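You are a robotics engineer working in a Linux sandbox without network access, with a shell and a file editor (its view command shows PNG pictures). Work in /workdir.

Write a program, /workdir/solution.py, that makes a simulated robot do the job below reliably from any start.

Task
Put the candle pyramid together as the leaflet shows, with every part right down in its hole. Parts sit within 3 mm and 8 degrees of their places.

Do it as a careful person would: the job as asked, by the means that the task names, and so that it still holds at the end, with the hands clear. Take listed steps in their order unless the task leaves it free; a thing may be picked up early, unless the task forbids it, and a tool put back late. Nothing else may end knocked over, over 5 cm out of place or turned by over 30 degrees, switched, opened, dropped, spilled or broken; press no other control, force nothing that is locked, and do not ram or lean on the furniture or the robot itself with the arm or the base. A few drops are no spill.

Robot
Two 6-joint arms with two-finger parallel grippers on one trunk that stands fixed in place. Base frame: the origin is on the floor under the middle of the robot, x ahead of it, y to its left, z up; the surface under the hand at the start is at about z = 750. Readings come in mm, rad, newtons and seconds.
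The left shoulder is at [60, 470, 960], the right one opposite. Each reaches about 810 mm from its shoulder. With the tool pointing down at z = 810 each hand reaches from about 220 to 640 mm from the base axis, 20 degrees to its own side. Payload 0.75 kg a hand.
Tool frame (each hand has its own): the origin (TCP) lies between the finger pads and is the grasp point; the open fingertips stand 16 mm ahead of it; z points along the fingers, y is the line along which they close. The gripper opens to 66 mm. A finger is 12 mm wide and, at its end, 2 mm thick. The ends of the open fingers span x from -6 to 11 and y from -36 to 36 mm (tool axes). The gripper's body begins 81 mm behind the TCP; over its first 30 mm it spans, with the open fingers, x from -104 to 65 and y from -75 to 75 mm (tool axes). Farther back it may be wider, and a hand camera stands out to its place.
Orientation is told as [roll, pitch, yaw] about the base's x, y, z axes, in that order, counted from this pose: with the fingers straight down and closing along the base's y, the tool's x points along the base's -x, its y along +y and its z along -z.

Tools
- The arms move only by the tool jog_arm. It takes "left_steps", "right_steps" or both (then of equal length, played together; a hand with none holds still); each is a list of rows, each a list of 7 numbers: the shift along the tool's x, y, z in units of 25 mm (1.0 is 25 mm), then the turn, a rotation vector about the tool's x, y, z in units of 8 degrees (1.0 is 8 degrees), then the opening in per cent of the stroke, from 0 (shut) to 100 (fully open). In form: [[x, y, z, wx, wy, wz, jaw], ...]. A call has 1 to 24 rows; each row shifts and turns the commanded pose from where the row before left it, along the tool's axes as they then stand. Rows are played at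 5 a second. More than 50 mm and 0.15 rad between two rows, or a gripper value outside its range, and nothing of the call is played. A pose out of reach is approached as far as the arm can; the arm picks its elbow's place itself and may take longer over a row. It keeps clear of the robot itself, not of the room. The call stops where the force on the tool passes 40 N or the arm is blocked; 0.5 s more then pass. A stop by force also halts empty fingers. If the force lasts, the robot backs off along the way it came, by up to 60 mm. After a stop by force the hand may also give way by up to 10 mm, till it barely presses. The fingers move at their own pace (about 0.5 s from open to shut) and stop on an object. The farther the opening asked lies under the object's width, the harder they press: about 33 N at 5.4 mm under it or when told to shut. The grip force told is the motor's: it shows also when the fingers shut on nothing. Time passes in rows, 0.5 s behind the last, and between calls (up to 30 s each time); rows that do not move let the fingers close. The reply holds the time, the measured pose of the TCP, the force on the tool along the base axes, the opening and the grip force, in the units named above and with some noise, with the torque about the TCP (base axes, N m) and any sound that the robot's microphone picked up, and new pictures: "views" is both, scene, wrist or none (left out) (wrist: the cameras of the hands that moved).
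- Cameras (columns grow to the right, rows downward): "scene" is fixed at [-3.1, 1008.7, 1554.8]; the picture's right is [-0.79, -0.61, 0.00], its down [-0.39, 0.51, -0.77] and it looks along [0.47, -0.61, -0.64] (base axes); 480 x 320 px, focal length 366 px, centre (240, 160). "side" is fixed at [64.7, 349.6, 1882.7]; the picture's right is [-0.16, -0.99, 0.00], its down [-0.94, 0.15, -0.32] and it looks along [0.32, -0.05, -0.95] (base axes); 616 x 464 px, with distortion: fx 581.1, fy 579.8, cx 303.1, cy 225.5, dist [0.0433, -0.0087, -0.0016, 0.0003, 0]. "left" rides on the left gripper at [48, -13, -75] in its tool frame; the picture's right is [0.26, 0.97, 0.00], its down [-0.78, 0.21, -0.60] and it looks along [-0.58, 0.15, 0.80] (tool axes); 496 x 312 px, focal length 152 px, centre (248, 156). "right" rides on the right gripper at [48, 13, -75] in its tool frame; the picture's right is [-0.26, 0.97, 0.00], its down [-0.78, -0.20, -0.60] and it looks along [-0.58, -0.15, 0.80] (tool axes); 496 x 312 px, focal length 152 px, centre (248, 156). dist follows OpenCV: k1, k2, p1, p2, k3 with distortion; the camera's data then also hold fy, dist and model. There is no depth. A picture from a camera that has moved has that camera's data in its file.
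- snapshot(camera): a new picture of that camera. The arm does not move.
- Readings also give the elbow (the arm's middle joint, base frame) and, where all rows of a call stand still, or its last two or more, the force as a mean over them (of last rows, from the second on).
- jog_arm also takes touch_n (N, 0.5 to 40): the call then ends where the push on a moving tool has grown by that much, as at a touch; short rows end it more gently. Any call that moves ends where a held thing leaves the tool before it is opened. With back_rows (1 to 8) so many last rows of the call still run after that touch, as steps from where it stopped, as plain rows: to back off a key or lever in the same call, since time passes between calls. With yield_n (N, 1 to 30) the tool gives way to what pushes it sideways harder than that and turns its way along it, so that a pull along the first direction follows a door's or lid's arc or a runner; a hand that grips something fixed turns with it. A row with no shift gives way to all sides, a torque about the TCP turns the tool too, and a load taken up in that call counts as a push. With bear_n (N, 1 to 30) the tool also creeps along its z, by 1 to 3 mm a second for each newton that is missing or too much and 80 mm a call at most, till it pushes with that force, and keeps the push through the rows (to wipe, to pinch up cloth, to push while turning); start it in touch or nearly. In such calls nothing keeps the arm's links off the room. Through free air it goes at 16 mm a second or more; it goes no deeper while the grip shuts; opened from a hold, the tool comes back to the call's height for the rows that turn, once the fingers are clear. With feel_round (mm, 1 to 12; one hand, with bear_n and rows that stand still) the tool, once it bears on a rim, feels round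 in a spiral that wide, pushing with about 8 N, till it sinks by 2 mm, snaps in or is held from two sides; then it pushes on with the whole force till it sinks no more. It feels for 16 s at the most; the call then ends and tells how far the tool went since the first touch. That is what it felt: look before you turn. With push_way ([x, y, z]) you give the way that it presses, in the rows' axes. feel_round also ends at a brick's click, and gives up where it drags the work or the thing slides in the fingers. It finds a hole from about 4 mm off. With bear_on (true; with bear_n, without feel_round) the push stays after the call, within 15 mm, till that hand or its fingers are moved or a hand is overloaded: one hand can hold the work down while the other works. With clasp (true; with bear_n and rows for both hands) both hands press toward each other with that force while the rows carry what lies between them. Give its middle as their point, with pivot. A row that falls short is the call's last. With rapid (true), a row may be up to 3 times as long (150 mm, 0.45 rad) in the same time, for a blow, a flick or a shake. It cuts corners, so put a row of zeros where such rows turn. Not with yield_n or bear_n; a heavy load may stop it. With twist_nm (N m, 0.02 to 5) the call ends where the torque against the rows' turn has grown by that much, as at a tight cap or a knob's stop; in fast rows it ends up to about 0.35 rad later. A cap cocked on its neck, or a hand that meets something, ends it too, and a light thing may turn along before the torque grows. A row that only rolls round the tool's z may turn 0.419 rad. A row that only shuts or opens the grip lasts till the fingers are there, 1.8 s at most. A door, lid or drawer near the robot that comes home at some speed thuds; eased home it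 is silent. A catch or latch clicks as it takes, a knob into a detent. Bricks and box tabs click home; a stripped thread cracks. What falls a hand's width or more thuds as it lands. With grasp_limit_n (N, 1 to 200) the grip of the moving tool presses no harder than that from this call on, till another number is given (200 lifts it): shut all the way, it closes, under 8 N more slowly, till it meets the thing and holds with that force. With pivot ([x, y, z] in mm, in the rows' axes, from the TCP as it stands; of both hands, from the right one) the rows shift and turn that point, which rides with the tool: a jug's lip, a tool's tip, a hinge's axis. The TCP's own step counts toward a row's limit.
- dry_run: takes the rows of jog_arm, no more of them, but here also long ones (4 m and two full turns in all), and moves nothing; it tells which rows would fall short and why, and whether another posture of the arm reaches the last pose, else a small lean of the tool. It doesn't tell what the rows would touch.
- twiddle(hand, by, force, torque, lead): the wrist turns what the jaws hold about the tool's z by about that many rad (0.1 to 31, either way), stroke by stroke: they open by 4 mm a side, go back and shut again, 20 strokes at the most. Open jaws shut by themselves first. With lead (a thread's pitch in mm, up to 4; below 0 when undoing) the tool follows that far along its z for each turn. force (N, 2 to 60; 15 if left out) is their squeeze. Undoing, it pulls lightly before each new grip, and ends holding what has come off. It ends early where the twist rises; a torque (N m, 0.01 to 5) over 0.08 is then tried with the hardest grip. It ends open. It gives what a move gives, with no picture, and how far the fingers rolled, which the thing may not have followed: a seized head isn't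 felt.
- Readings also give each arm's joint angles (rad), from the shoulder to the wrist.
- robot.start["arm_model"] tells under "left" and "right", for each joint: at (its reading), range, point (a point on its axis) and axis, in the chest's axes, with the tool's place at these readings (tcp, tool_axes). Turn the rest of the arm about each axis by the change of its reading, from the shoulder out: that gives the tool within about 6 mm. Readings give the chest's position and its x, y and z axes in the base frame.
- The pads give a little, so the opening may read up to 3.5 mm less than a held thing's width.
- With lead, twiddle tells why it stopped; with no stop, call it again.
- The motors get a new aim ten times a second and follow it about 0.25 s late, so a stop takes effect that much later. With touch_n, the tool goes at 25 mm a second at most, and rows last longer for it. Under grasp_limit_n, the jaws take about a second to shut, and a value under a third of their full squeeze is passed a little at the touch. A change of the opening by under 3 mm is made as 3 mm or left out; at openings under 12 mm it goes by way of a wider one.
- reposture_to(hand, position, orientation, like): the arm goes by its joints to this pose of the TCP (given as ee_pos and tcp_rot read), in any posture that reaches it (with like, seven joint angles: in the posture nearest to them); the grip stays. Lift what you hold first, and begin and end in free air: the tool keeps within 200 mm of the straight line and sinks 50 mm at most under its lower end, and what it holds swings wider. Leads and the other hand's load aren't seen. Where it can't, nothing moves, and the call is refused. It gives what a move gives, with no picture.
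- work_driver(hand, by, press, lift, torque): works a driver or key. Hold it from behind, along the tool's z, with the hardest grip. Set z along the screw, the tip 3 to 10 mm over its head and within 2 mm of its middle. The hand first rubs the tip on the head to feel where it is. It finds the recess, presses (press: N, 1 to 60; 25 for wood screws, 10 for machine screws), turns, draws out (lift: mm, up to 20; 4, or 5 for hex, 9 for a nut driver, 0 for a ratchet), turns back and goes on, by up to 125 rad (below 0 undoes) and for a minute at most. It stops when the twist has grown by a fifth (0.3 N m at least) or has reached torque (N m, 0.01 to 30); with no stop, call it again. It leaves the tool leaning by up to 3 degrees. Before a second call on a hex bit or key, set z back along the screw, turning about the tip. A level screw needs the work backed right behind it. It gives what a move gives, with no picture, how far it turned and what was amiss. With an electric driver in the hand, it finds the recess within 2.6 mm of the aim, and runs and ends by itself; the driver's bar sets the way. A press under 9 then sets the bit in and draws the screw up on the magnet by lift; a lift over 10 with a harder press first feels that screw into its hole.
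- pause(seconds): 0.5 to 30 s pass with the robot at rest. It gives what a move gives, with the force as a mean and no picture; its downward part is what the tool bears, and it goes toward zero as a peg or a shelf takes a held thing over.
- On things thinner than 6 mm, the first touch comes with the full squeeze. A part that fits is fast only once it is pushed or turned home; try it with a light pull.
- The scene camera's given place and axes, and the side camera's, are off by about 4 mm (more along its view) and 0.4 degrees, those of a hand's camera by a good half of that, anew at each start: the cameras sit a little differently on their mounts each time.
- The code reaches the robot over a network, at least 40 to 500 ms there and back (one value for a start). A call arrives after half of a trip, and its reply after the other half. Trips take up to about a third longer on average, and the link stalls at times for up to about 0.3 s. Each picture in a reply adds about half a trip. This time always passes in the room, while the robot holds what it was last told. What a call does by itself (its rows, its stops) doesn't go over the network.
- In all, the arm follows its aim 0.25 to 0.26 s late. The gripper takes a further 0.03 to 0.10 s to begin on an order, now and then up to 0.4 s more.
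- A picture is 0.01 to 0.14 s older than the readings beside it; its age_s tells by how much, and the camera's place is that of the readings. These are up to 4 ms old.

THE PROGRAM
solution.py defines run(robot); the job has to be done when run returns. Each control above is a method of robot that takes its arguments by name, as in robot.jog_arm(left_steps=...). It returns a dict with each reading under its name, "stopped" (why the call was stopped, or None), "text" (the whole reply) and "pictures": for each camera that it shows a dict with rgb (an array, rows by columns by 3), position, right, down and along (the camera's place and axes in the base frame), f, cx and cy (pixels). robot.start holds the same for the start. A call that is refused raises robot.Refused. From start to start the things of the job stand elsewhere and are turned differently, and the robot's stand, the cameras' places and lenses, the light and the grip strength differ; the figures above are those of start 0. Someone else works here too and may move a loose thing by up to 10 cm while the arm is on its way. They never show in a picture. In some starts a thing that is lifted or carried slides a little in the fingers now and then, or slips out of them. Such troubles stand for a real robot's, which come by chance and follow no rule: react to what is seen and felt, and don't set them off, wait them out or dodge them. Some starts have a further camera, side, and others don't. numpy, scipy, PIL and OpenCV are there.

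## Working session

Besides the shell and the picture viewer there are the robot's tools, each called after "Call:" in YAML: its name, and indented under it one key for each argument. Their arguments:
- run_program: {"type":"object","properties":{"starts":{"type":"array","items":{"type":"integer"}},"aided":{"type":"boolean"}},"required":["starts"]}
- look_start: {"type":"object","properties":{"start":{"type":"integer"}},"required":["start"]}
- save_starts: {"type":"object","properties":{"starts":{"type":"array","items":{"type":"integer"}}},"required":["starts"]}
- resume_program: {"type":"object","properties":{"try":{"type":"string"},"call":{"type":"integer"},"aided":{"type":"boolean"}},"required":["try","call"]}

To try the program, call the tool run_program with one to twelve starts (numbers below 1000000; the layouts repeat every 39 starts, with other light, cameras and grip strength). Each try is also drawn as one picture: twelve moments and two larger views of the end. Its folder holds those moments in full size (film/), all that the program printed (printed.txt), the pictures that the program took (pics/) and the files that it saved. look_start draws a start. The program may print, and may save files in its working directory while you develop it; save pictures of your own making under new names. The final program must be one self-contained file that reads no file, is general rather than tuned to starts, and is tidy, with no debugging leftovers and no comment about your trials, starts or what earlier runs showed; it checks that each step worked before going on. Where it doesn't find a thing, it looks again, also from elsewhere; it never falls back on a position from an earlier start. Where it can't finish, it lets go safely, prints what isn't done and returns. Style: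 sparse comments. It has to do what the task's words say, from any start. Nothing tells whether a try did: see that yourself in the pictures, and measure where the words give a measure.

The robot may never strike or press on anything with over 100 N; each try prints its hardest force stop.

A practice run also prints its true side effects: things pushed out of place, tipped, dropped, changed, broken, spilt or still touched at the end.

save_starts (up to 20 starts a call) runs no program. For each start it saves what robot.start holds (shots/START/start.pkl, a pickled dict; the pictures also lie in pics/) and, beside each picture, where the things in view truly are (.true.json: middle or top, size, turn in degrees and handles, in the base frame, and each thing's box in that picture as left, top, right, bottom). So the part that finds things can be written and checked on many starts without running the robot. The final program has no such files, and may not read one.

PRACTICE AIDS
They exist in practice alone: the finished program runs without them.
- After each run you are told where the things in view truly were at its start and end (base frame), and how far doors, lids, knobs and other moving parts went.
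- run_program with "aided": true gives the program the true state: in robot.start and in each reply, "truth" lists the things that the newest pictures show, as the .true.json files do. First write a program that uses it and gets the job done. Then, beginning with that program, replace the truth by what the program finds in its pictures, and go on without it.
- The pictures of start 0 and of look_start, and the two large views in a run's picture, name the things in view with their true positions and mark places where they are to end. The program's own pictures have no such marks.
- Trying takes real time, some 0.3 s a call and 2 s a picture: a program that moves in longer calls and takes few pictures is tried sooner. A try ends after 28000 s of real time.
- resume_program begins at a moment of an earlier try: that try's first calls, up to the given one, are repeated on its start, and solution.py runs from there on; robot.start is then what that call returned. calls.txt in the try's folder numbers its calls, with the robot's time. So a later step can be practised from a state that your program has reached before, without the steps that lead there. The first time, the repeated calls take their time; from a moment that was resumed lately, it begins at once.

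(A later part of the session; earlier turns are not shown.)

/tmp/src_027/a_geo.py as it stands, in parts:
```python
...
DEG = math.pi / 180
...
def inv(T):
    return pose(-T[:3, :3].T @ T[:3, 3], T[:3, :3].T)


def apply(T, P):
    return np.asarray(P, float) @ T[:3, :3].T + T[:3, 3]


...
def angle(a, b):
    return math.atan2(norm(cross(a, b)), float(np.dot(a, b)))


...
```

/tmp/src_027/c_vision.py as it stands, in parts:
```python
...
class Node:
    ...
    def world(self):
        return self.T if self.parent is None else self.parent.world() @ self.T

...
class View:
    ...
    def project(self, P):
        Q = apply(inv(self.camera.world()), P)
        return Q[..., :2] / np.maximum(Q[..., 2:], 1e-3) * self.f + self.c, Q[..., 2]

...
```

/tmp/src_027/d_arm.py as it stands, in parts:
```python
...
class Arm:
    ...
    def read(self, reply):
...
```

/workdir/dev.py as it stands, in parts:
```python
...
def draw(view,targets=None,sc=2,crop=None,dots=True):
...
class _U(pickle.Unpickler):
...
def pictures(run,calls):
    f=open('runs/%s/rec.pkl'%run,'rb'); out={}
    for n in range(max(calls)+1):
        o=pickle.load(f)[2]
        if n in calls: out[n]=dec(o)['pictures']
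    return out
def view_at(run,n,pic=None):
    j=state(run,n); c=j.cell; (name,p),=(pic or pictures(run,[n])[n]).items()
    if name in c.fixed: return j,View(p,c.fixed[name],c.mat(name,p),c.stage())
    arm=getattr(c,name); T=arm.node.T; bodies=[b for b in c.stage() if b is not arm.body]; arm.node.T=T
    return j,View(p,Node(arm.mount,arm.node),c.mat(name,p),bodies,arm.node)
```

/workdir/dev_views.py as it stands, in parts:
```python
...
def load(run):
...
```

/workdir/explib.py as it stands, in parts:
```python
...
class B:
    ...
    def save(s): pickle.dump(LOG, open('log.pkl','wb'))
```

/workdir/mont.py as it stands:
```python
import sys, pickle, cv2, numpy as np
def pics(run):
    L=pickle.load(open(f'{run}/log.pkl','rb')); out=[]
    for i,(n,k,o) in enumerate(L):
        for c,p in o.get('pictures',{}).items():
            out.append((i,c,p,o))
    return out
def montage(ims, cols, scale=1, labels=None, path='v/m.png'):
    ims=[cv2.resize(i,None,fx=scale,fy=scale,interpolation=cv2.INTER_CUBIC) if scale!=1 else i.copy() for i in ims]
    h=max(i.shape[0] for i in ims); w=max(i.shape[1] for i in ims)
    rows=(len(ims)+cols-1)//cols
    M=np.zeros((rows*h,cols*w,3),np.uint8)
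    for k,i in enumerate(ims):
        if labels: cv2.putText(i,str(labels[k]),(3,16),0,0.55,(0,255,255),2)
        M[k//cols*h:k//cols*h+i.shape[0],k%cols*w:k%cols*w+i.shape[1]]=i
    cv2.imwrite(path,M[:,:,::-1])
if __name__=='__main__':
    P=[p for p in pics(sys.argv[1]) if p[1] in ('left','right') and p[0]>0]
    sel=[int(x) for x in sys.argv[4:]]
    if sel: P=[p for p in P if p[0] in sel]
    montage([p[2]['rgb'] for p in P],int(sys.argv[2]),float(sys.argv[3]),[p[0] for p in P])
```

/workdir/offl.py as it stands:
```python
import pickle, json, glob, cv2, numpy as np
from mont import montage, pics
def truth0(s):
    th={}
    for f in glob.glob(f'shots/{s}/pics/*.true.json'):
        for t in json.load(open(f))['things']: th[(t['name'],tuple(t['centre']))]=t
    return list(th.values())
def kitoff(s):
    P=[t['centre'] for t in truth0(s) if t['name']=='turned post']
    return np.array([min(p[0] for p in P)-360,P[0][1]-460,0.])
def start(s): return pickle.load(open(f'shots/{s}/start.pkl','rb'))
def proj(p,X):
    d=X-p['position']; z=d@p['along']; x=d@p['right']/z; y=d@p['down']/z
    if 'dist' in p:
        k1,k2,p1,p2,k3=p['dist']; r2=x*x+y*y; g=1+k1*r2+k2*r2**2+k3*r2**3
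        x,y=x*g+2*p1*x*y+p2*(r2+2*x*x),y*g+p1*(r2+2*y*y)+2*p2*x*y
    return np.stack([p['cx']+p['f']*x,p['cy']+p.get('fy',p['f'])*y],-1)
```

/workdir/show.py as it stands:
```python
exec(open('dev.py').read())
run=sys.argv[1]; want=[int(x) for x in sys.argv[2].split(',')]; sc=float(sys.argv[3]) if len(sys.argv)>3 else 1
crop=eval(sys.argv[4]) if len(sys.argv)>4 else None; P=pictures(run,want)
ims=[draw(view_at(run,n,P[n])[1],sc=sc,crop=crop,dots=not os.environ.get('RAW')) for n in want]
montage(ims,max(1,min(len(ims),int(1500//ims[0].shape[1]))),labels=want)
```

```bash
cd /workdir; cat src/e_cell.py
```

```text
# ---------------------------------------------------------------- the robot in its room

MAT_HEIGHT, LEAFLET_AT = 762.0, 127.0
KIT, BASE = kit_shape(), base_shape()
ROOM = Shape().box(TABLE, (-265, 135), (-560, 520), (-40, -12), edges=False).box(
    OTHER, (0, 6), (-232, 197), (-10, 300), pose((LEAFLET_AT, 0, -2), rot(Y * 22 * DEG)), edges=False).done()

STAND = Shape().box(OTHER, (-250, 172), (-620, 620), (-260, -126), edges=False).lathe(
    OTHER, [(85, -126), (85, 30)], (60, 470, 0)).lathe(OTHER, [(85, -126), (85, 30)], (60, -470, 0)).done()


class Trouble(Exception):
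    pass


class Lost(Trouble):
    """A part isn't where it was believed to be."""

    def __init__(self, part):
        super().__init__('the %s is not where it was' % part.kind.name)
        self.part = part


class Part:
    """A part that lies loose on the kit, hangs in an arm's hand or sits in its seat."""

    def __init__(self, kind, T, cov, on):
        self.kind, self.node, self.tries, self.moves = kind, Node(None, None, kind.shape), 0, 0
        self.rest(T, cov, on)

    def world(self):
        return self.node.world() if self.arm is None else self.arm.hand() @ self.node.T

    def rest(self, T, cov, on, seat=None):
        self.node.T, self.node.parent = inv(on.world()) @ T, on
        self.cov, self.arm, self.seat = cov, None, seat

    def hang(self, arm, T, cov):
        self.node.T, self.node.parent = T, arm.node
        self.cov, self.arm, self.seat = cov, arm, None


class Seat:
    """A place for a part on the kit or on another part.

    `gates` are the heights over it where the part meets a rim, `drop` is the height at which it is let go, and
    `turn` is how far the hub has to be turned first to bring a slot here."""

    def __init__(self, T, gates, on, final=False, drop=0.0, turn=0.0):
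        self.T, self.gates, self.on, self.final, self.drop, self.turn = T, gates, on, final, drop, turn
        self.cost = drop / 3 + (1 + abs(turn) * 0.8 if turn else 0)

    def world(self):
        return self.on.world() @ self.T


class Cell:
    def __init__(self, robot):
        self.robot, self.parts, self.hazards, self.failed, self.mats = robot, [], [], [], {}
        self.left, self.right = self.arms = Arm(robot, 'left'), Arm(robot, 'right')
        self.kit, self.room = Node(np.eye(4), None, KIT), Node(np.eye(4), None, ROOM)
        self.base = Node(np.eye(4), self.kit, BASE)
        self.fixtures = [self.kit, self.base]
        self.stand = Node(pose(robot.start['chest position']), None, STAND)
        self.fixed = {name: Node(camera_pose(p)) for name, p in robot.start['pictures'].items()
                      if name not in ('left', 'right')}

    def other(self, arm):
        return self.right if arm is self.left else self.left

    def held(self, arm):
        return next((part for part in self.parts if part.arm is arm), None)

    def riders(self, part):
        return [p for p in self.parts if p.node.parent is part.node]

    def forget(self, part):
        for rider in self.riders(part):
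            rider.rest(rider.world(), rider.cov, self.kit)
        self.parts = [p for p in self.parts if p is not part]

    def call(self, name, **arguments):
        try:
            reply = getattr(self.robot, name)(**arguments)
        except self.robot.Refused as error:
            self.left.in_step = self.right.in_step = False
            raise Trouble('refused: %s' % error)
        if 'left_ee_pos' in reply:
            for arm in self.arms:
                arm.read(reply)
        return reply

    def play(self, arm, aims, **options):
        """Sends a row for each aim, given as joint angles. Tells whether all were played."""
        rows, T, ahead = [], arm.fk(arm.aim), list(aims)
        while ahead:
            step = inv(T) @ arm.fk(ahead[0])
            shift, turn = step[:3, 3], rotvec(step[:3, :3])
            if norm(shift) > 48 or norm(turn) > 0.14 or np.abs(ahead[0] - arm.aim).max() > 0.15:
                ahead.insert(0, (arm.aim + ahead[0]) / 2)
            else:
                rows.append([*(shift / 25).tolist(), *(turn / (8 * DEG)).tolist(), arm.opening])
                T, arm.aim = arm.fk(ahead[0]), ahead.pop(0)
        for k in range(0, len(rows), 24):
            reply = self.call('jog_arm', **{arm.side + '_steps': rows[k:k + 24]}, **options)
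            arm.in_step = not reply['stopped'] and 'out of reach' not in reply['text']
            if self.held(arm) and arm.width < 1.2:
                raise Lost(self.held(arm))
            if not arm.in_step:
                return False
        return True

    def resync(self, arm):
        """Sets the commanded pose, which is unknown at first and after a stop, to where the arm rests."""
        aim = arm.q - arm.lags(arm.q).mean(0)
        T = arm.fk(aim)
        R = T[:3, :3] @ np.diag([-1.0, 1, -1])
        turn = [math.atan2(R[2, 1], R[2, 2]), -math.asin(R[2, 0]), math.atan2(R[1, 0], R[0, 0])]
        self.call('reposture_to', hand=arm.side, position=T[:3, 3].tolist(), orientation=turn,
                  like=np.insert(aim * arm.signs, 2, 0).tolist())
        arm.aim, arm.in_step = aim, True

    def follow(self, arm, path, **options):
        """Takes the joints through these readings, leading each by its friction, and leaves them slack there."""
        if not arm.in_step:
            self.resync(arm)
        aims, last, way = [], arm.q, np.zeros(6)
        for q in path:
            moving = np.abs(q - last) > 0.05 * DEG
            way, last = np.where(moving, np.sign(q - last), way), np.where(moving, q, last)
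            down, up = arm.lags(q)
            aims.append(q - (down + up) / 2 + way * (down - up) / 2)
        far = np.abs(path[-1] - arm.q) > 1.5 * DEG
        done = self.play(arm, aims + [aims[-1], path[-1] - (down + up) / 2], **options)
        if done and np.abs(arm.q - path[-1]).max() < 1.2 * DEG:
            arm.lag += 0.15 * np.array([way < 0, way > 0]) * far * (arm.q - path[-1])
            arm.lag = np.clip(arm.lag, LAG - LAG_RANGE, LAG + LAG_RANGE)
        return done

    def settle(self, arm, goal, tolerance, point, loose=np.zeros(3)):
        """Frees the sticking joints with short kicks till a point on the tool is in place; `loose` matters less."""
        J, extra = arm.jacobian(goal, point), np.zeros(6)
        J = np.vstack([(np.eye(3) - 0.75 * np.outer(loose, loose)) @ J[:3], 35 * J[3:]])
        for _ in range(8):
            miss = goal - arm.q
            if norm(J[:3] @ miss) < tolerance and norm(J[3:] @ miss) < max(tolerance / 2, 0.4):
                return
            best = min((np.array(c, bool) for c in itertools.product((0, 1), repeat=6) if 0 < sum(c) <= 5),
                       key=lambda c: self._remainder(J, miss, c)[1] ** 2 + 0.07 * c.sum() + ((J * c * 0.06 * DEG) ** 2).sum())
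            step = self._remainder(J, miss, best)[0]
            down, up = arm.lags(arm.q)
            rest, way = arm.q - (down + up) / 2, np.sign(step)
            kick, before = way * ((down - up) / 2 + extra) + step, arm.q
            if not self.play(arm, [rest + kick, rest + kick, rest + step]):
                raise Trouble('the %s arm is held up' % arm.side)
            extra = np.where(best, np.where((arm.q - before) * way < 0.3 * np.abs(step), extra + 0.08 * DEG, 0), extra)

    @staticmethod
    def _remainder(J, miss, chosen):
        step = np.zeros(6)
        A = J[:, chosen]
        step[chosen] = np.linalg.solve(A.T @ A + 100 * np.eye(chosen.sum()), A.T @ J @ miss)
        return step, norm(J @ (miss - step))

    def grip(self, arm, width, **options):
        arm.opening = float(np.clip(width / 0.66, 0, 100))
        self.call('jog_arm', **{arm.side + '_steps': [[0] * 6 + [arm.opening]] * 3}, **options)

    def mat(self, name, picture):
        if name not in self.mats:
            colour = mat_colour(picture['rgb'])
            if colour is None:
                return next(iter(self.mats.values()), np.array([85.0, 115, 85]))
            self.mats[name] = colour
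        return self.mats[name]

    def calibrate(self):
        """Finds how each hand camera sits, from its view of the fingers at several openings."""
        cameras, views = [Node(arm.mount, Node(np.eye(4))) for arm in self.arms], ([], [])
        for opening in (22, 55, 100):
            rows = [[0] * 6 + [opening]] * 4
            pictures = self.call('jog_arm', left_steps=rows, right_steps=rows, views='wrist')['pictures']
            for arm, camera, seen in zip(self.arms, cameras, views):
                picture, fingers = pictures[arm.side], finger_nodes(camera.parent, arm.width)
                seen.append(View(picture, camera, self.mat(arm.side, picture), fingers, camera.parent))
        for arm, camera, seen in zip(self.arms, cameras, views):
            fingers = [b for view in seen for b in view.bodies]
            align(seen, fingers, camera, spread(2.5, 0.1))
            fit(seen, fingers, {camera: (arm.mount, spread(2.5, 0.12))}, ROUGH[1:] + FINE)
            arm.mount = camera.T

    def stage(self):
        """Fresh nodes for the hands as they stand, and all that a camera may see."""
        bodies = [*self.fixtures, self.room, self.stand]
        for arm in self.arms:
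            arm.node = Node(arm.hand())
            bodies += finger_nodes(arm.node, arm.width) + [Node(T, None, LINK) for T in arm.links()]
            arm.body = Node(np.eye(4), arm.node, PALM)
            bodies.append(arm.body)
        for part in self.parts:
            if part.arm:
                part.node.parent = part.arm.node
        return bodies + [part.node for part in self.parts]

    def dress(self, views):
        """Brings earlier views up to date with the parts that are known now."""
        shapes = [kind.shape for kind in KINDS]
        for view in views:
            view.bodies = [b for b in view.bodies if b.shape not in shapes] + [p.node for p in self.parts if not p.arm]
        return views

    def search_kit(self, views):
        """Matches the kit's plan against the fixed cameras' pictures, laid flat on the table."""
        cell, half = 5.0, 110
        x, y = np.mgrid[-400:1400:cell, -900:1300:cell]
        floor = np.stack([x, y, np.full(x.shape, MAT_HEIGHT)], -1)
        green, brown = np.zeros((2, *x.shape), np.float32)
        for view in views:
            uv, depth = view.project(floor)
            seen = view.inside(uv) & (depth > 0)
            mat, wood = view.lookup(MAT, uv), np.maximum(view.lookup(RACK, uv), view.lookup(BOARD, uv))
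            green += seen * (mat - 0.7 * view.lookup(TABLE, uv))
            brown += seen * wood
        u, v = np.mgrid[-half:half + 1, -half:half + 1] * cell
        eye = np.array([0, 0, 2e4])
        rays = unit(np.stack([u, v, 0 * u], -1).reshape(-1, 3) - eye)
        plan = cast([(KIT, np.eye(4)), (BASE, self.base.T)], eye, rays)[1].reshape(u.shape)
        rim = cv2.dilate((plan != OTHER).astype(np.uint8), np.ones((13, 13))) & (plan == OTHER)
        plans = (plan == MAT) - 2.0 * rim, 3.0 * ((plan == RACK) | (plan == BOARD))
        best = -np.inf
        for turn in range(0, 360, 3):
            warp = cv2.getRotationMatrix2D((half, half), turn, 1)
            score = sum(cv2.matchTemplate(seen, cv2.warpAffine(p.astype(np.float32), warp, p.shape), cv2.TM_CCORR)
                        for seen, p in zip((green, brown), plans))
            if score.max() > best:
                best, (i, j) = score.max(), np.unravel_index(score.argmax(), score.shape)
                self.kit.T = pose(floor[i + half, j + half], rot(Z * turn * DEG))

    def find_kit(self):
        views = self.overview()
        self.search_kit(views)
        align(views, self.fixtures, self.kit, sliding(10, 2))
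        priors = {self.kit: (self.kit.T, sliding(10, 2)), **{v.camera: (v.camera.T, spread(5, 0.5)) for v in views}}
        fit(views, self.fixtures, priors, ROUGH + FINE)
        self.room.T = self.kit.T
        return support(views, self.fixtures)[0] > 0.4

    def follow_kit(self, views):
        """Finds the kit again after it has been shifted."""
        align(views, self.fixtures, self.kit, sliding(6, 3))
        fit(views, self.fixtures, {self.kit: (self.kit.T, sliding(6, 3))}, ROUGH + FINE)

    def search_base(self, views):
        """Tries places all over the mat for the pyramid's base, which stands loose on it."""
        before, found = self.base.T, []
        places = np.array(list(itertools.product(range(-130, 131, 5), range(-130, 131, 5), [0])))
        rings = [(BOARD, np.c_[polygon(75, 20) + polygon(95, 28), np.full(48, BOARD_TOP)]),
                 (MAT, np.c_[polygon(122, 32), np.zeros(32)])]
        score = sum(view.lookup(colour, view.project(apply(self.kit.T, places[:, None] + ring))[0]).sum(1)
                    for view in views for colour, ring in rings)
        for turn in range(-45, 45, 10):
            self.base.T = pose(places[score.argmax()], rot(Z * turn * DEG) @ before[:3, :3])
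            fit(views, [self.base], {self.base: (self.base.T, sliding(6, 6))}, ROUGH[2:] + FINE)
            found.append((support(views, [self.base])[0], turn, self.base.T))
        self.base.T = max(found)[2]

    def check_kit(self):
        """Tells whether the kit and the base still stand where they did, and finds them if not."""
        views, same = self.overview(), True
        for node, searches in ((self.kit, (self.search_kit, self.follow_kit)), (self.base, (self.search_base,))):
            before, score = node.T, support(views, [node])[0]
            for search in searches:
                search(views)
            if support(views, [node])[0] < max(score + 0.15, 0.45):
                node.T = before
            else:
                same = False
                for arm in self.arms:
                    arm.lose_bearings()
        return same

    def overview(self):
        pictures = {name: self.call('snapshot', camera=name)['pictures'][name] for name in self.fixed}
        bodies = self.stage()
        return [View(p, self.fixed[name], self.mat(name, p), list(bodies)) for name, p in pictures.items()]

    def look(self, arm, pressed=False):
        """Takes the hand's picture and finds where the hand truly is against the kit; a pressed hand teaches nothing."""
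        picture = self.call('snapshot', camera=arm.side)['pictures'][arm.side]
        bodies = [body for body in self.stage() if body is not arm.body]
        view = View(picture, Node(arm.mount, arm.node), self.mat(arm.side, picture), bodies, arm.node)
        mean, cov = arm.belief()
        cov = cov + pressed * spread(2, 0.6)
        vague, base, tried = np.trace(cov[3:, 3:]) > (1.2 * DEG) ** 2, self.base.T, []
        for handicap, astray, pushed in ((0, 0, False), (0.02, 1, False), (0.08, 0, True), (0.04, 4, False)):
            arm.node.T, self.base.T = mean, base
            drift = sliding(8, 4) if pushed else sliding(0.4 + 0.4 * pressed, 0.2)
            if vague or astray:
                align([view], self.fixtures, arm.node, cov + spread(5, 0.7) * astray, 900)
            if pushed:
                fit([view], [self.kit], {arm.node: (mean, cov)}, ROUGH[2:] + FINE[:2])
                align([view], [self.base], self.base, drift)
            found = fit([view], self.fixtures, {arm.node: (mean, cov), self.base: (base, drift)}, ROUGH[1:] + FINE)
            score, count = support([view], self.fixtures)
            tried.append((score - handicap, handicap, score, count, arm.node.T, self.base.T, found[arm.node]))
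            if all(good > 0.58 or n < 25 for good, n in (support([view], [node]) for node in self.fixtures)):
                break
        view.score, count, T, self.base.T, doubt = max(tried)[2:]
        view.sure = view.score > 0.55 and count > 28
        arm.node.T, self.base.T = (T, self.base.T) if view.sure else (mean, base)
        if view.sure and not pressed:
            arm.learn(T, doubt)
        return view
```

```bash
cd /workdir; python - <<'E'
from PIL import Image
a=Image.open('runs/027_start85/film/00_0s.png'); b=Image.open('runs/027_start85/film/11_1778s.png'); c=Image.open('runs/027_start99/film/'+sorted(__import__('os').listdir('runs/027_start99/film'))[-1])
print(a.size)
m=Image.new('RGB',(a.width*2,a.height*2)); m.paste(a,(0,0)); m.paste(b,(a.width,0)); m.paste(c,(0,a.height)); m.save('v/m.png')
E
ls runs/027_start85/pics | head; grep -n "take vane\|survey" runs/027_start85/trace.txt | head -3
```

```text
(640, 400)
000_left.json
000_left.png
000_right.json
000_right.png
000_scene.json
000_scene.png
000_side.json
000_side.png
001_left.json
001_left.png
1:29 == survey 19 seated 0
146:690 == take vane l [-185,-315,18] tilt 4 g [4,12] 10 tool 6 c 0.1 t 1026 wall 1664 140 base [-2.4,1]
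154:739 == take vane l [-96,255,16] tilt 4 g [4,12] 0 tool 4 c 0.4 t 1092 wall 1785 146 base [-2.8,0.9]
```

View /workdir/v/m.png

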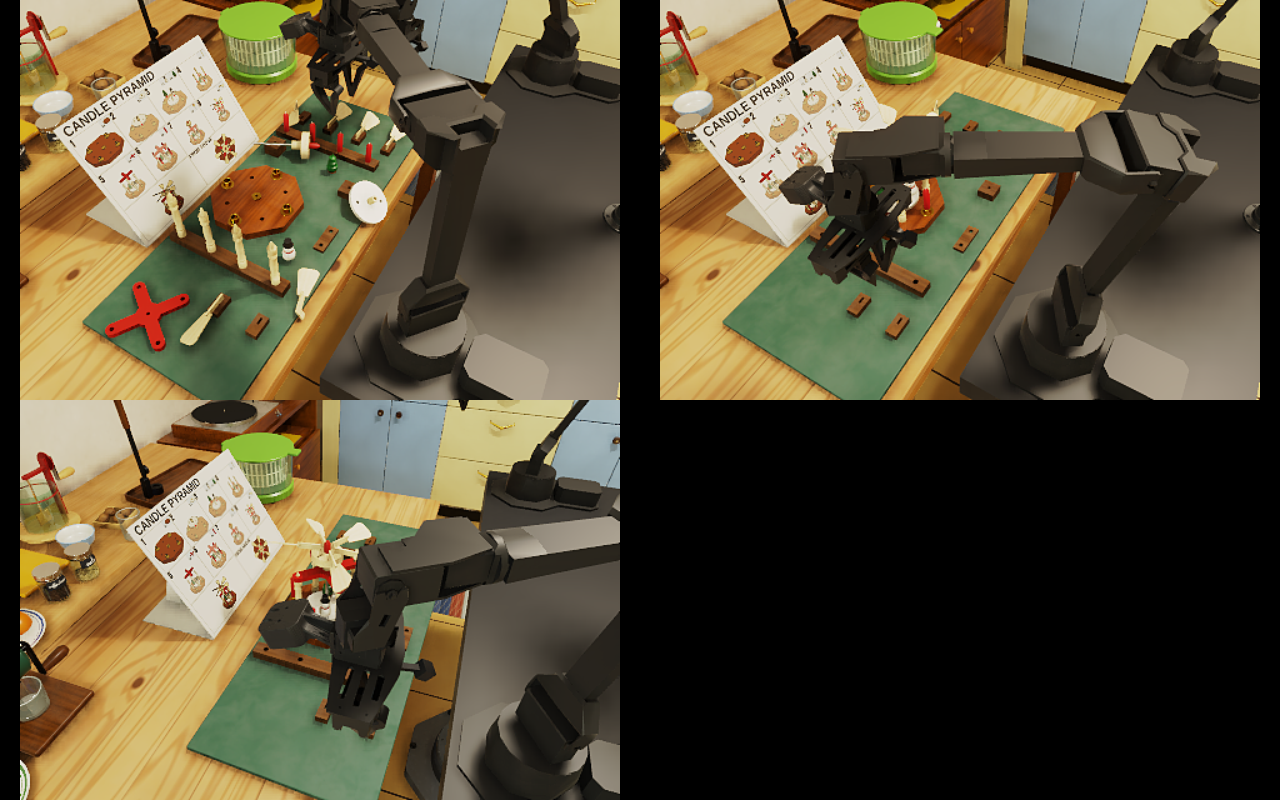

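```bash
cd /workdir; cat > t81.py <<'E'
from dev import *
import io
run,kind=sys.argv[1],sys.argv[2]
f=open('runs/%s/states.pkl'%run,'rb'); last=None
while 1:
    try: n,st,b=pickle.load(f)
    except EOFError: break
    if not st: continue
    j=_U(io.BytesIO(b)).load() if 0 else __import__('dev')._U(io.BytesIO(b)).load(); c=j.cell
    s=' | '.join('%s %s t%d'%('S' if p.seat else 'H' if p.arm else 'L',(inv(c.kit.T)@p.world())[:3,3].round().astype(int).tolist(),angle(p.world()[:3,2],Z)/DEG) for p in c.parts if p.kind.name.startswith(kind) and (not p.seat or len(sys.argv)>3))
    if s!=last: print(n,s)
    last=s
E
python t81.py 027_start85 vane; python show.py 027_start85 "14 16 18 20 22 24 26" 1 2>&1 | tail -3; grep -n "snapshot" runs/027_start85/calls.txt | head -20 | cut -c1-80
```

```text
5 
29 L [-96, 255, 17] t3 | L [-185, -315, 18] t4 | L [-100, -316, 18] t4 | L [-16, -316, 17] t3 | L [-238, 197, 5] t28 | L [120, -367, 16] t177
430 L [-96, 255, 16] t3 | L [-185, -315, 18] t4 | L [-100, -316, 18] t4 | L [-16, -316, 17] t3 | L [-238, 197, 5] t28 | L [120, -367, 16] t177
589 L [-96, 255, 16] t3 | L [-185, -315, 18] t4 | L [-100, -316, 18] t4 | L [-16, -316, 17] t3 | L [-238, 197, 5] t28 | L [121, -368, 15] t177
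739 L [-96, 255, 16] t3 | L [-100, -316, 16] t3 | L [-16, -316, 17] t3 | L [-238, 197, 5] t28 | L [121, -368, 15] t177
776 L [-100, -316, 16] t3 | L [-16, -316, 17] t3 | L [-238, 197, 5] t28 | L [121, -368, 15] t177
809 L [-100, -316, 16] t3 | L [-16, -316, 17] t3 | L [121, -368, 15] t177
857 L [-15, -316, 16] t3 | L [121, -368, 15] t177
900 L [-185, -315, 14] t2 | L [121, -368, 15] t177
953 L [121, -368, 15] t177
978 L [121, -367, 15] t177
1055 L [120, -367, 15] t177
1111 L [120, -367, 15] t178
1153 L [120, -367, 15] t178 | L [134, -67, 12] t153
    run=sys.argv[1]; want=[int(x) for x in sys.argv[2].split(',')]; sc=float(sys.argv[3]) if len(sys.argv)>3 else 1
                           ~~~^^^
ValueError: invalid literal for int() with base 10: '14 16 18 20 22 24 26'
4:4 6.0 s snapshot
5:5 6.2 s snapshot
6:6 7.5 s snapshot
7:7 7.9 s snapshot
12:12 19.4 s snapshot
15:15 23.5 s snapshot
18:18 28.0 s snapshot
21:21 32.1 s snapshot
24:24 35.9 s snapshot
27:27 39.8 s snapshot
28:28 40.0 s snapshot
29:29 40.2 s snapshot
32:32 66.3 s snapshot
35:35 69.5 s snapshot
37:37 71.9 s snapshot
43:43 78.8 s snapshot
46:46 83.5 s snapshot
50:50 92.2 s snapshot
53:53 94.9 s snapshot
56:56 98.0 s snapshot
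```

```bash
cd /workdir; cat show.py; python show.py 027_start85 "21,24,27,28" 1.3 2>&1 | tail -3
```

```text
exec(open('dev.py').read())
run=sys.argv[1]; want=[int(x) for x in sys.argv[2].split(',')]; sc=float(sys.argv[3]) if len(sys.argv)>3 else 1
crop=eval(sys.argv[4]) if len(sys.argv)>4 else None; P=pictures(run,want)
ims=[draw(view_at(run,n,P[n])[1],sc=sc,crop=crop,dots=not os.environ.get('RAW')) for n in want]
montage(ims,max(1,min(len(ims),int(1500//ims[0].shape[1]))),labels=want)
```

View /workdir/v/m.png

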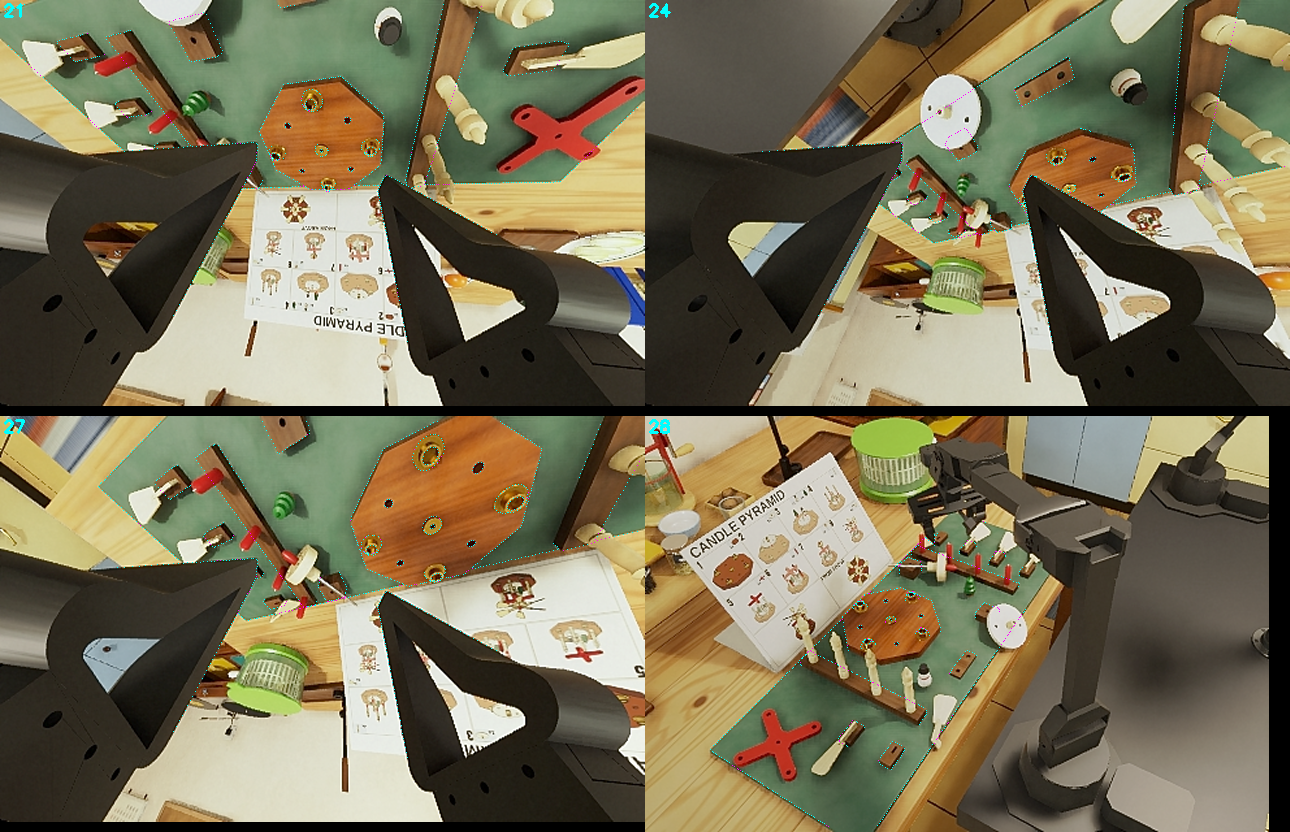

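```bash
cd /workdir; ls shots | tr '\n' ' '; echo; python - <<'E'
import json,glob,os
for s in sorted(int(x) for x in os.listdir('shots')):
    seen={}
    for f in glob.glob('shots/%d/**/*.true.json'%s,recursive=True):
        d=json.load(open(f))
        L=d if isinstance(d,list) else d.get('things') or list(d.values())[0]
        for t in L:
            seen[(t['name'],tuple(t['centre']))]=t
    base=[t for (n,c),t in seen.items() if 'base' in n]
    out=[]
    for (n,c),t in seen.items():
        if 'vane' in n and (abs(t.get('tilt',0))>8 or c[2]<775): out.append('%s y%s t%s'%([round(x) for x in c],t.get('yaw'),t.get('tilt')))
    print(s,len([1 for n,c in seen if 'vane' in n]),out)
E
```

```text
0 1 10 11 12 13 14 15 16 17 18 19 2 20 21 22 23 24 25 26 27 28 29 3 30 31 32 33 34 35 36 37 38 4 5 6 7 8 9 
0 3 ['[314, 583, 769] y-39.0 t2']
1 3 []
2 3 ['[328, -25, 768] y20.0 t4']
3 3 []
4 3 []
5 3 []
6 3 []
7 3 ['[303, 442, 764] y-71.0 t30']
8 3 ['[300, 465, 764] y-76.0 t30']
9 3 ['[374, -142, 764] y-34.0 t30']
10 3 ['[320, 338, 764] y-15.0 t30']
11 3 []
12 3 ['[284, 632, 763] y70.0 t44']
13 3 []
14 3 ['[314, 544, 764] y40.0 t30', '[311, -153, 764] y-52.0 t30']
15 3 ['[332, 403, 764] y-9.0 t30']
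16 3 ['[348, 572, 764] y59.0 t30']
17 3 []
18 3 ['[318, 588, 764] y35.0 t30', '[312, -158, 764] y39.0 t30']
19 3 ['[310, 536, 764] y42.0 t30']
20 3 []
21 3 []
22 3 []
23 3 ['[326, -120, 767] y6.0 t5']
24 3 ['[323, -154, 764] y-6.0 t30']
25 3 ['[354, -192, 767] y-58.0 t6']
26 3 []
27 3 ['[302, 498, 767] y-61.0 t7']
28 3 []
29 3 []
30 3 []
31 3 []
32 3 []
33 3 []
34 3 ['[350, 442, 768] y-71.0 t4']
35 3 []
36 3 []
37 3 []
38 3 ['[301, -86, 767] y-59.0 t6']
```

```bash
cd /workdir; grep -n "snapshot" runs/027_start85/calls.txt | awk -F: '$1>953 && $1<1020' | cut -d: -f1 | tr '\n' ' '; python - <<'E'
from dev import *
run='027_start85'
R=[n for n in range(954,1017) if 'snapshot' in open('runs/%s/calls.txt'%run).read().split('\n')[n-1]]
P=pictures(run,R); ims=[];L=[]
for n in R:
    j,v=view_at(run,n,P[n]); p=[p for p in j.cell.parts if not p.seat][0]
    uv,d=v.project(apply(p.world(),(50,0,6))[None]); u,w=uv[0]
    if d[0]>0 and 20<u<470 and 10<w<300:
        print(n,list(P[n]),u,w,d); u=int(np.clip(u,60,v.rgb.shape[1]-60)); w=int(np.clip(w,45,v.rgb.shape[0]-45))
        ims.append(draw(v,[p.node],sc=4,crop=(u-60,w-45,u+60,w+45))); L.append(n)
montage(ims,3,labels=L)
E
```

```text
954 955 956 957 961 964 967 970 973 976 977 978 979 980 981 982 985 988 991 994 997 1000 1001 1002 1007 1010 1013 1014 1015 1016 1017 1018 1019 954 ['scene'] 218.73800513068664 90.54061557429864 [1353.3]
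955 ['side'] 408.259226823689 125.9552826871516 [1564.32]
956 ['left'] 297.27585352736116 166.18872951356983 [459.53]
957 ['right'] 444.68097863782657 145.7548082287437 [426.69]
967 ['left'] 132.79863921768413 153.19425407737816 [560.43]
970 ['left'] 154.90419761819652 160.89557612583536 [494.47]
973 ['left'] 251.2398491196033 214.70494964809868 [494.68]
976 ['left'] 204.06952346073123 150.45680571490226 [438.59]
977 ['scene'] 218.58100201302472 90.44182390676272 [1353.]
978 ['side'] 408.1331209362205 125.73684739206206 [1564.03]
979 ['scene'] 218.58100201302472 90.44182390676272 [1353.]
980 ['side'] 408.1331209362205 125.73684739206206 [1564.03]
981 ['left'] 204.21651963227367 150.13188928384614 [438.89]
982 ['right'] 444.9038130198196 145.91229529909918 [426.56]
991 ['left'] 149.8828730303578 180.18719025988392 [560.27]
994 ['left'] 148.22640566818762 141.1816746612952 [494.]
997 ['left'] 236.22396085636925 195.87604851792827 [578.99]
1000 ['left'] 218.70226342704376 156.77523562928056 [448.2]
1001 ['scene'] 218.66192806868088 90.50252119630602 [1353.09]
1002 ['side'] 408.1790024151841 125.86652820858714 [1564.15]
1007 ['right'] 210.14562869171866 168.23826178977174 [501.15]
1010 ['right'] 236.53689522287462 124.57191979136309 [382.83]
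1013 ['right'] 172.02631431750495 95.72994517799438 [346.79]
1015 ['scene'] 218.65946953696897 90.54866990568719 [1352.74]
1016 ['side'] 408.0744750818793 125.95233426743665 [1563.96]
```

View /workdir/v/m.png

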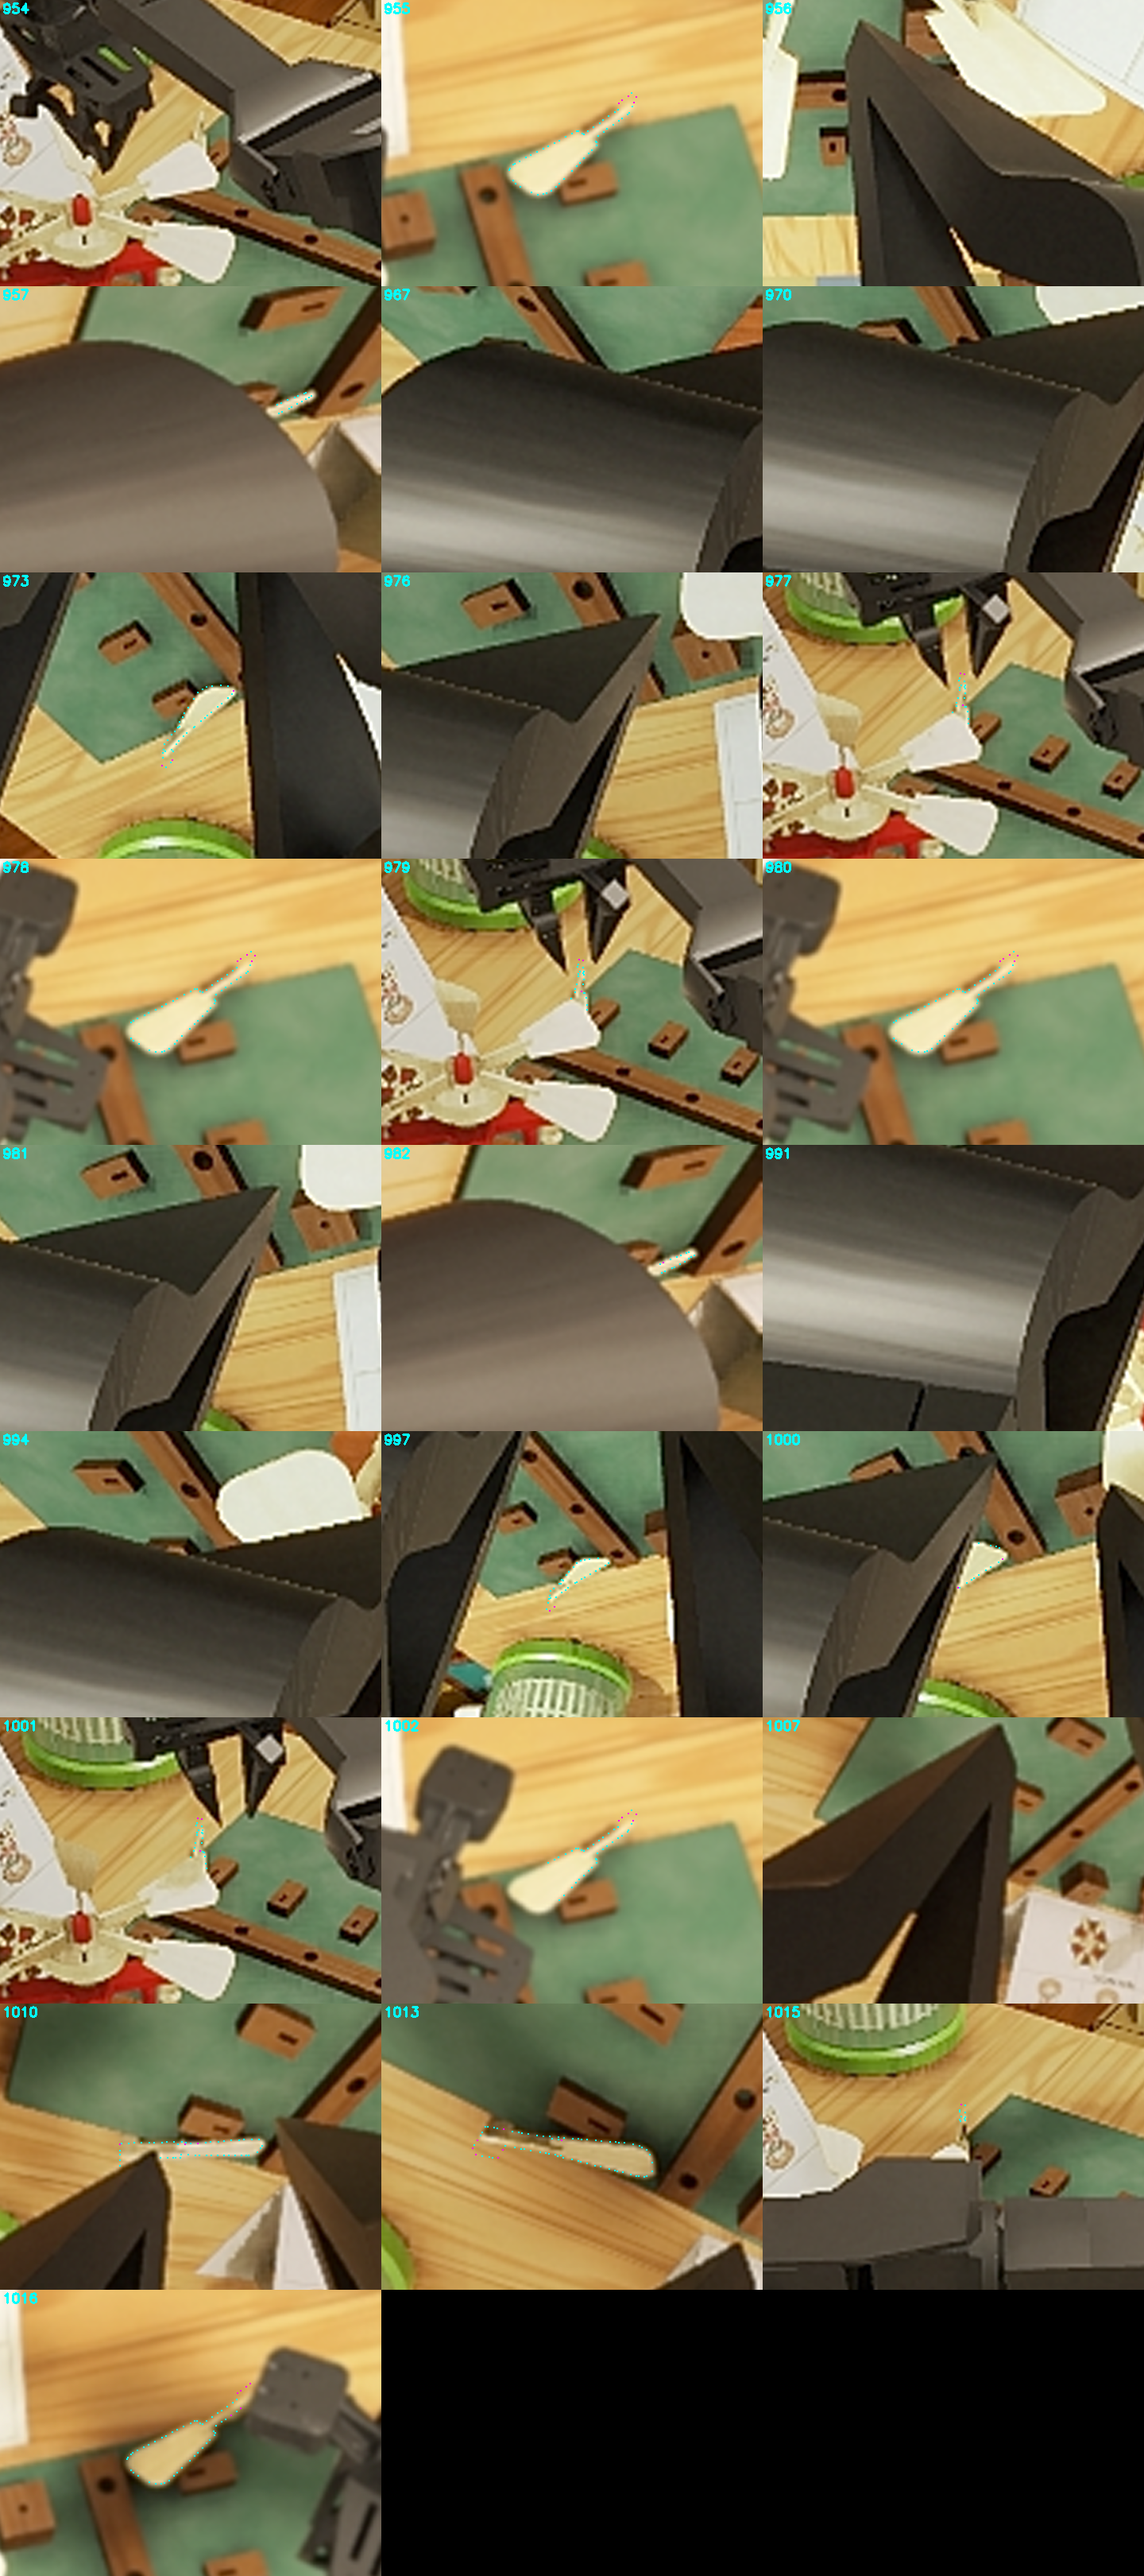

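```bash
cd /workdir; cat src/g_find.py; python - <<'E'
import glob,os,collections
R=collections.defaultdict(list)
for d in sorted(glob.glob('runs/0[12]*_start*')):
    run,s=os.path.basename(d).split('_start'); 
    if int(run)<20: continue
    try: t=open(d+'/printed.txt').read()
    except: continue
    R[int(s.split('_')[0])%39].append('%s:%s%s'%(run,s,'+' if 'is complete' in t else '-'))
for k in range(39): print(k,*R[k],end=' | ')
E
```

```text
# ---------------------------------------------------------------- finding parts

class Evidence:
    """For each material, how much better it would explain a view's pixels than the known things do."""

    LOG = np.round(50 * np.log(np.arange(256) / 255 + 0.15)).astype(np.int8)

    def __init__(self, view):
        self.view = view
        self.v, self.u = np.mgrid[0:view.rgb.shape[0]:2, 0:view.rgb.shape[1]:2]
        self.depth, self.colour = np.full(self.u.shape, 1e4, np.float32), np.full(self.u.shape, OTHER, np.uint8)
        self.add(view.bodies)

    def add(self, bodies):
        view, around = self.view, np.ones((3, 3), np.uint8)
        rays = view.rays(np.c_[self.u.ravel(), self.v.ravel()] + 0.5)
        depth, colour, _ = (a.reshape(self.u.shape) for a in cast([(b.shape, b.world()) for b in bodies], view.eye(), rays))
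        nearer = depth < self.depth
        self.depth[nearer], self.colour[nearer] = depth[nearer], colour[nearer]
        self.free = cv2.erode(self.depth, around)
        colour, match = self.colour.repeat(2, 0).repeat(2, 1)[:len(view.rgb), :view.rgb.shape[1]], self.LOG[view.match]
        known = np.full(colour.shape, -100, np.int8)
        for c in np.unique(colour):
            near = cv2.dilate((colour == c).astype(np.uint8), around) > 0
            known[near] = np.maximum(known[near], match[c][near] if c != OTHER else -35)
        self.gain = np.clip(match - known, -50, 50)

    def at(self, P, colours):
        """Gain at these points, the weight of the view there and the way to the camera."""
        uv, depth = self.view.project(P)
        u, v = (np.clip(uv[..., k] + 0.5, 0, self.view.size[k] - 1).astype(int) for k in (0, 1))
        sight = self.view.eye() - P
        far = np.sqrt(dot(sight, sight))
        seen = self.view.inside(uv, 0) & (depth > 20) & (far < self.free[v // 2, u // 2] + 6 + 0.03 * far)
        weight = seen * np.minimum(2 * self.view.f[0] / np.maximum(depth, 20), 1.8)
        return self.gain[colours, v, u] / 50, weight, sight / far[..., None]


LOW, PITCH = np.array([-300, -480, -10]), np.array([4, 4, 6])
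VOXELS = (LOW + np.moveaxis(np.mgrid[:125, :235, :20], 0, -1) * PITCH).astype(np.float32)


class Finder:
    """Searches some views for parts that aren't known yet."""

    def __init__(self, cell, views):
        self.cell, self.views = cell, cell.dress(views)
        self.evidence = [Evidence(view) for view in views]

    def score(self, kind, poses):
        """How well poses on the kit explain the views, from about -1 to 1; nothing sinks into the mat."""
        P = kind.skin @ poses[:, :3, :3].transpose(0, 2, 1) + poses[:, None, :3, 3]
        sunk = (np.maximum(-2 - P[..., 2], 0) * (P[..., 0] > MAT_X[0])).max(1)
        P, N = apply(self.cell.kit.T, P), kind.normals @ (self.cell.kit.T @ poses)[:, :3, :3].transpose(0, 2, 1)
        total = weight = 0
        for e in self.evidence:
            if e.at(P[::7, ::9], MAT)[1].any():
                gain, seen, sight = e.at(P, kind.colours)
                w = seen * np.maximum(dot(N, sight), 0)
                total, weight = total + (w * gain).sum(1), weight + w.sum(1)
        return total / (weight + 0.08 * len(kind.skin)) - 0.03 * sunk

    def climb(self, kind, T, shift, turn):
        for scale in (1, 0.8, 0.6, 0.4, 0.25):
            d = RNG.normal(size=(120, 6)) * RNG.uniform(0.2, 1.2, (120, 1)) * scale
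            d[0] = 0
            key = T @ pose(kind.key)
            poses = np.array([nudge(key, x) for x in d * np.r_[shift, np.radians(turn)]]) @ pose(-kind.key)
            score = self.score(kind, poses)
            T = poses[score.argmax()]
        return score.max(), T

    def volume(self, colour):
        """The views' mean gain for a material at each voxel over the kit."""
        P = apply(self.cell.kit.T, VOXELS).astype(np.float32)
        total, weight = np.zeros((2, *P.shape[:3]), np.float32)
        for k in range(P.shape[2]):
            for e in self.evidence:
                gain, seen, _ = e.at(P[:, :, k], colour)
                total[:, :, k] += gain * seen
                weight[:, :, k] += seen
        return np.pad(np.moveaxis(total / (weight + 0.7), 2, 0), ((0, 0), (40, 40), (40, 40)), constant_values=-0.3)

    def guesses(self, kind, most=8):
        """The best poses among all that the part may rest in."""
        volume, points = self.volume(kind.colour), kind.skin[kind.colours == kind.colour][:40] - kind.key
        nx, ny = VOXELS.shape[:2]
        best, which, poses = np.full((nx, ny), -np.inf), np.zeros((nx, ny), int), []
        for R, level in itertools.product(kind.rests, (-7, 0, BOARD_TOP)):
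            height = level - ((kind.points - kind.key) @ R[2]).min()
            for turn in range(0, 360 // (kind.folds or (1 if R[2, 2] < 0.99 else 360)), 12):
                Q = rot(Z * turn * DEG) @ R
                cells = np.rint((points @ Q.T + (height - LOW[2]) * Z) / PITCH).astype(int) + (40, 40, 0)
                heat = sum(volume[k, i:i + nx, j:j + ny] for i, j, k in cells if 0 <= k < len(volume)) / len(cells)
                which[heat > best], best = len(poses), np.maximum(best, heat)
                poses.append(pose(height * Z - Q @ kind.key, Q))
        peaks = np.argwhere((best == cv2.dilate(best, np.ones((9, 9)))) & (best > 0))
        peaks = sorted(map(tuple, peaks), key=lambda p: -best[p])[:most]
        return [shifted(poses[which[p]], VOXELS[p][0] * (1, 1, 0)) for p in peaks]

    def confirm(self, kind, T, cov):
        """Fits a guess to the edges; gives the part and how well the views bear it out."""
        part = Part(kind, self.cell.kit.T @ T, cov, self.cell.kit)
        for view in self.views:
            view.bodies.append(part.node)
        views = nearest_views(self.views, part, 4)
        prior = about(cov, T[:3, :3] @ kind.key)
        part.cov = fit(views, [part.node], {part.node: (T, prior)}, ROUGH[2:] + FINE[:3])[part.node]
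        edges, count = support(views, [part.node])
        for view in self.views:
            view.bodies.remove(part.node)
        colour = self.score(kind, part.node.T[None])[0]
        clash = any(p.kind.shape.distance(apply(inv(p.world()) @ part.world(), kind.points)).min() < -4
                    for p in self.cell.parts)
        clash |= lowest(part) < -6 or apply(inv(self.cell.room.T) @ part.world(), kind.key)[0] > LEAFLET_AT - 3
        return part, 0 if clash or count < 15 or colour < 0.0 else edges + 0.5 * colour

    def accept(self, part):
        self.cell.parts.append(part)
        self.cell.dress(self.views)
        for e in self.evidence:
            e.add([part.node])

    def missing(self, kind):
        return kind.count - sum(part.kind is kind for part in self.cell.parts)

    def search(self):
        for kind in KINDS:
            for T, _ in kind.holders if kind not in (FIR, SNOWMAN) else ():
                if self.missing(kind) and self.score(kind, T[None])[0] > -0.1:
                    part, quality = self.confirm(kind, T, spread(1.5, 1.5))
                    if quality > 0.75:
                        self.accept(part)
        for least in (0.95, 0.68):
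            for kind in KINDS:
                guesses = self.guesses(kind) + [T for T, _ in kind.holders] if self.missing(kind) else []
                while self.missing(kind):
                    climbed = sorted((self.climb(kind, T, (4, 4, 4), (7, 7, 7)) for T in guesses
                                      if self.score(kind, T[None])[0] > 0), key=lambda c: -c[0])
                    tried = [self.confirm(kind, U, spread(4, 7)) for score, T in climbed[:4] if score > 0.1
                             for U in kind.look_alikes(T)]
                    part, quality = max(tried, key=lambda t: t[1], default=(None, 0))
                    if quality < least:
                        break
                    self.accept(part)


def lowest(part):
    """The least height over the mat of a part that lies on the kit."""
    x, _, z = apply(part.node.T, part.kind.points).T
    return z[(x > MAT_X[0]) & (x < MAT_X[1])].min(initial=9.0)


def nearest_views(views, part, most):
    """The views that show a part best."""
    rated = []
    for view in views:
        count = len(Edges(view, [part.node]).uv)
        if count > 8:
            rated.append((count * (1 if view.hand else 0.3), len(rated), view))
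    return [view for _, _, view in sorted(rated, reverse=True)[:most]]


def about(cov, point):
    """The covariance of a pose whose errors are given as shifts and turns about a point at this offset from its origin."""
    A = np.eye(6)
    A[:3, 3:] = cross(point, np.eye(3)).T
    return A @ cov @ A.T
0 024:0+ 027:78+ | 1 | 2 026:41- | 3 026:42- 027:81- | 4 | 5 025:5+ | 6 | 7 027:85- | 8 | 9 025:9- 026:48- 027:87+ | 10 | 11 | 12 026:51- 027:90+ | 13 | 14 025:14+ 027:92+ | 15 026:54- 027:93+ | 16 026:55+ 027:94+ | 17 | 18 | 19 | 20 | 21 024:21- 025:21- 026:60- 027:99- | 22 020:22- 021:22- 022:22- 023:22- 024:22- 025:22+ | 23 | 24 | 25 026:64+ | 26 025:26+ 027:104+ | 27 | 28 | 29 026:68+ | 30 | 31 026:70+ 027:109+ | 32 | 33 026:72+ 027:111- | 34 026:73+ | 35 020:35- 021:35- 022:35- 023:35- 024:35+ | 36 | 37 | 38 | 
```

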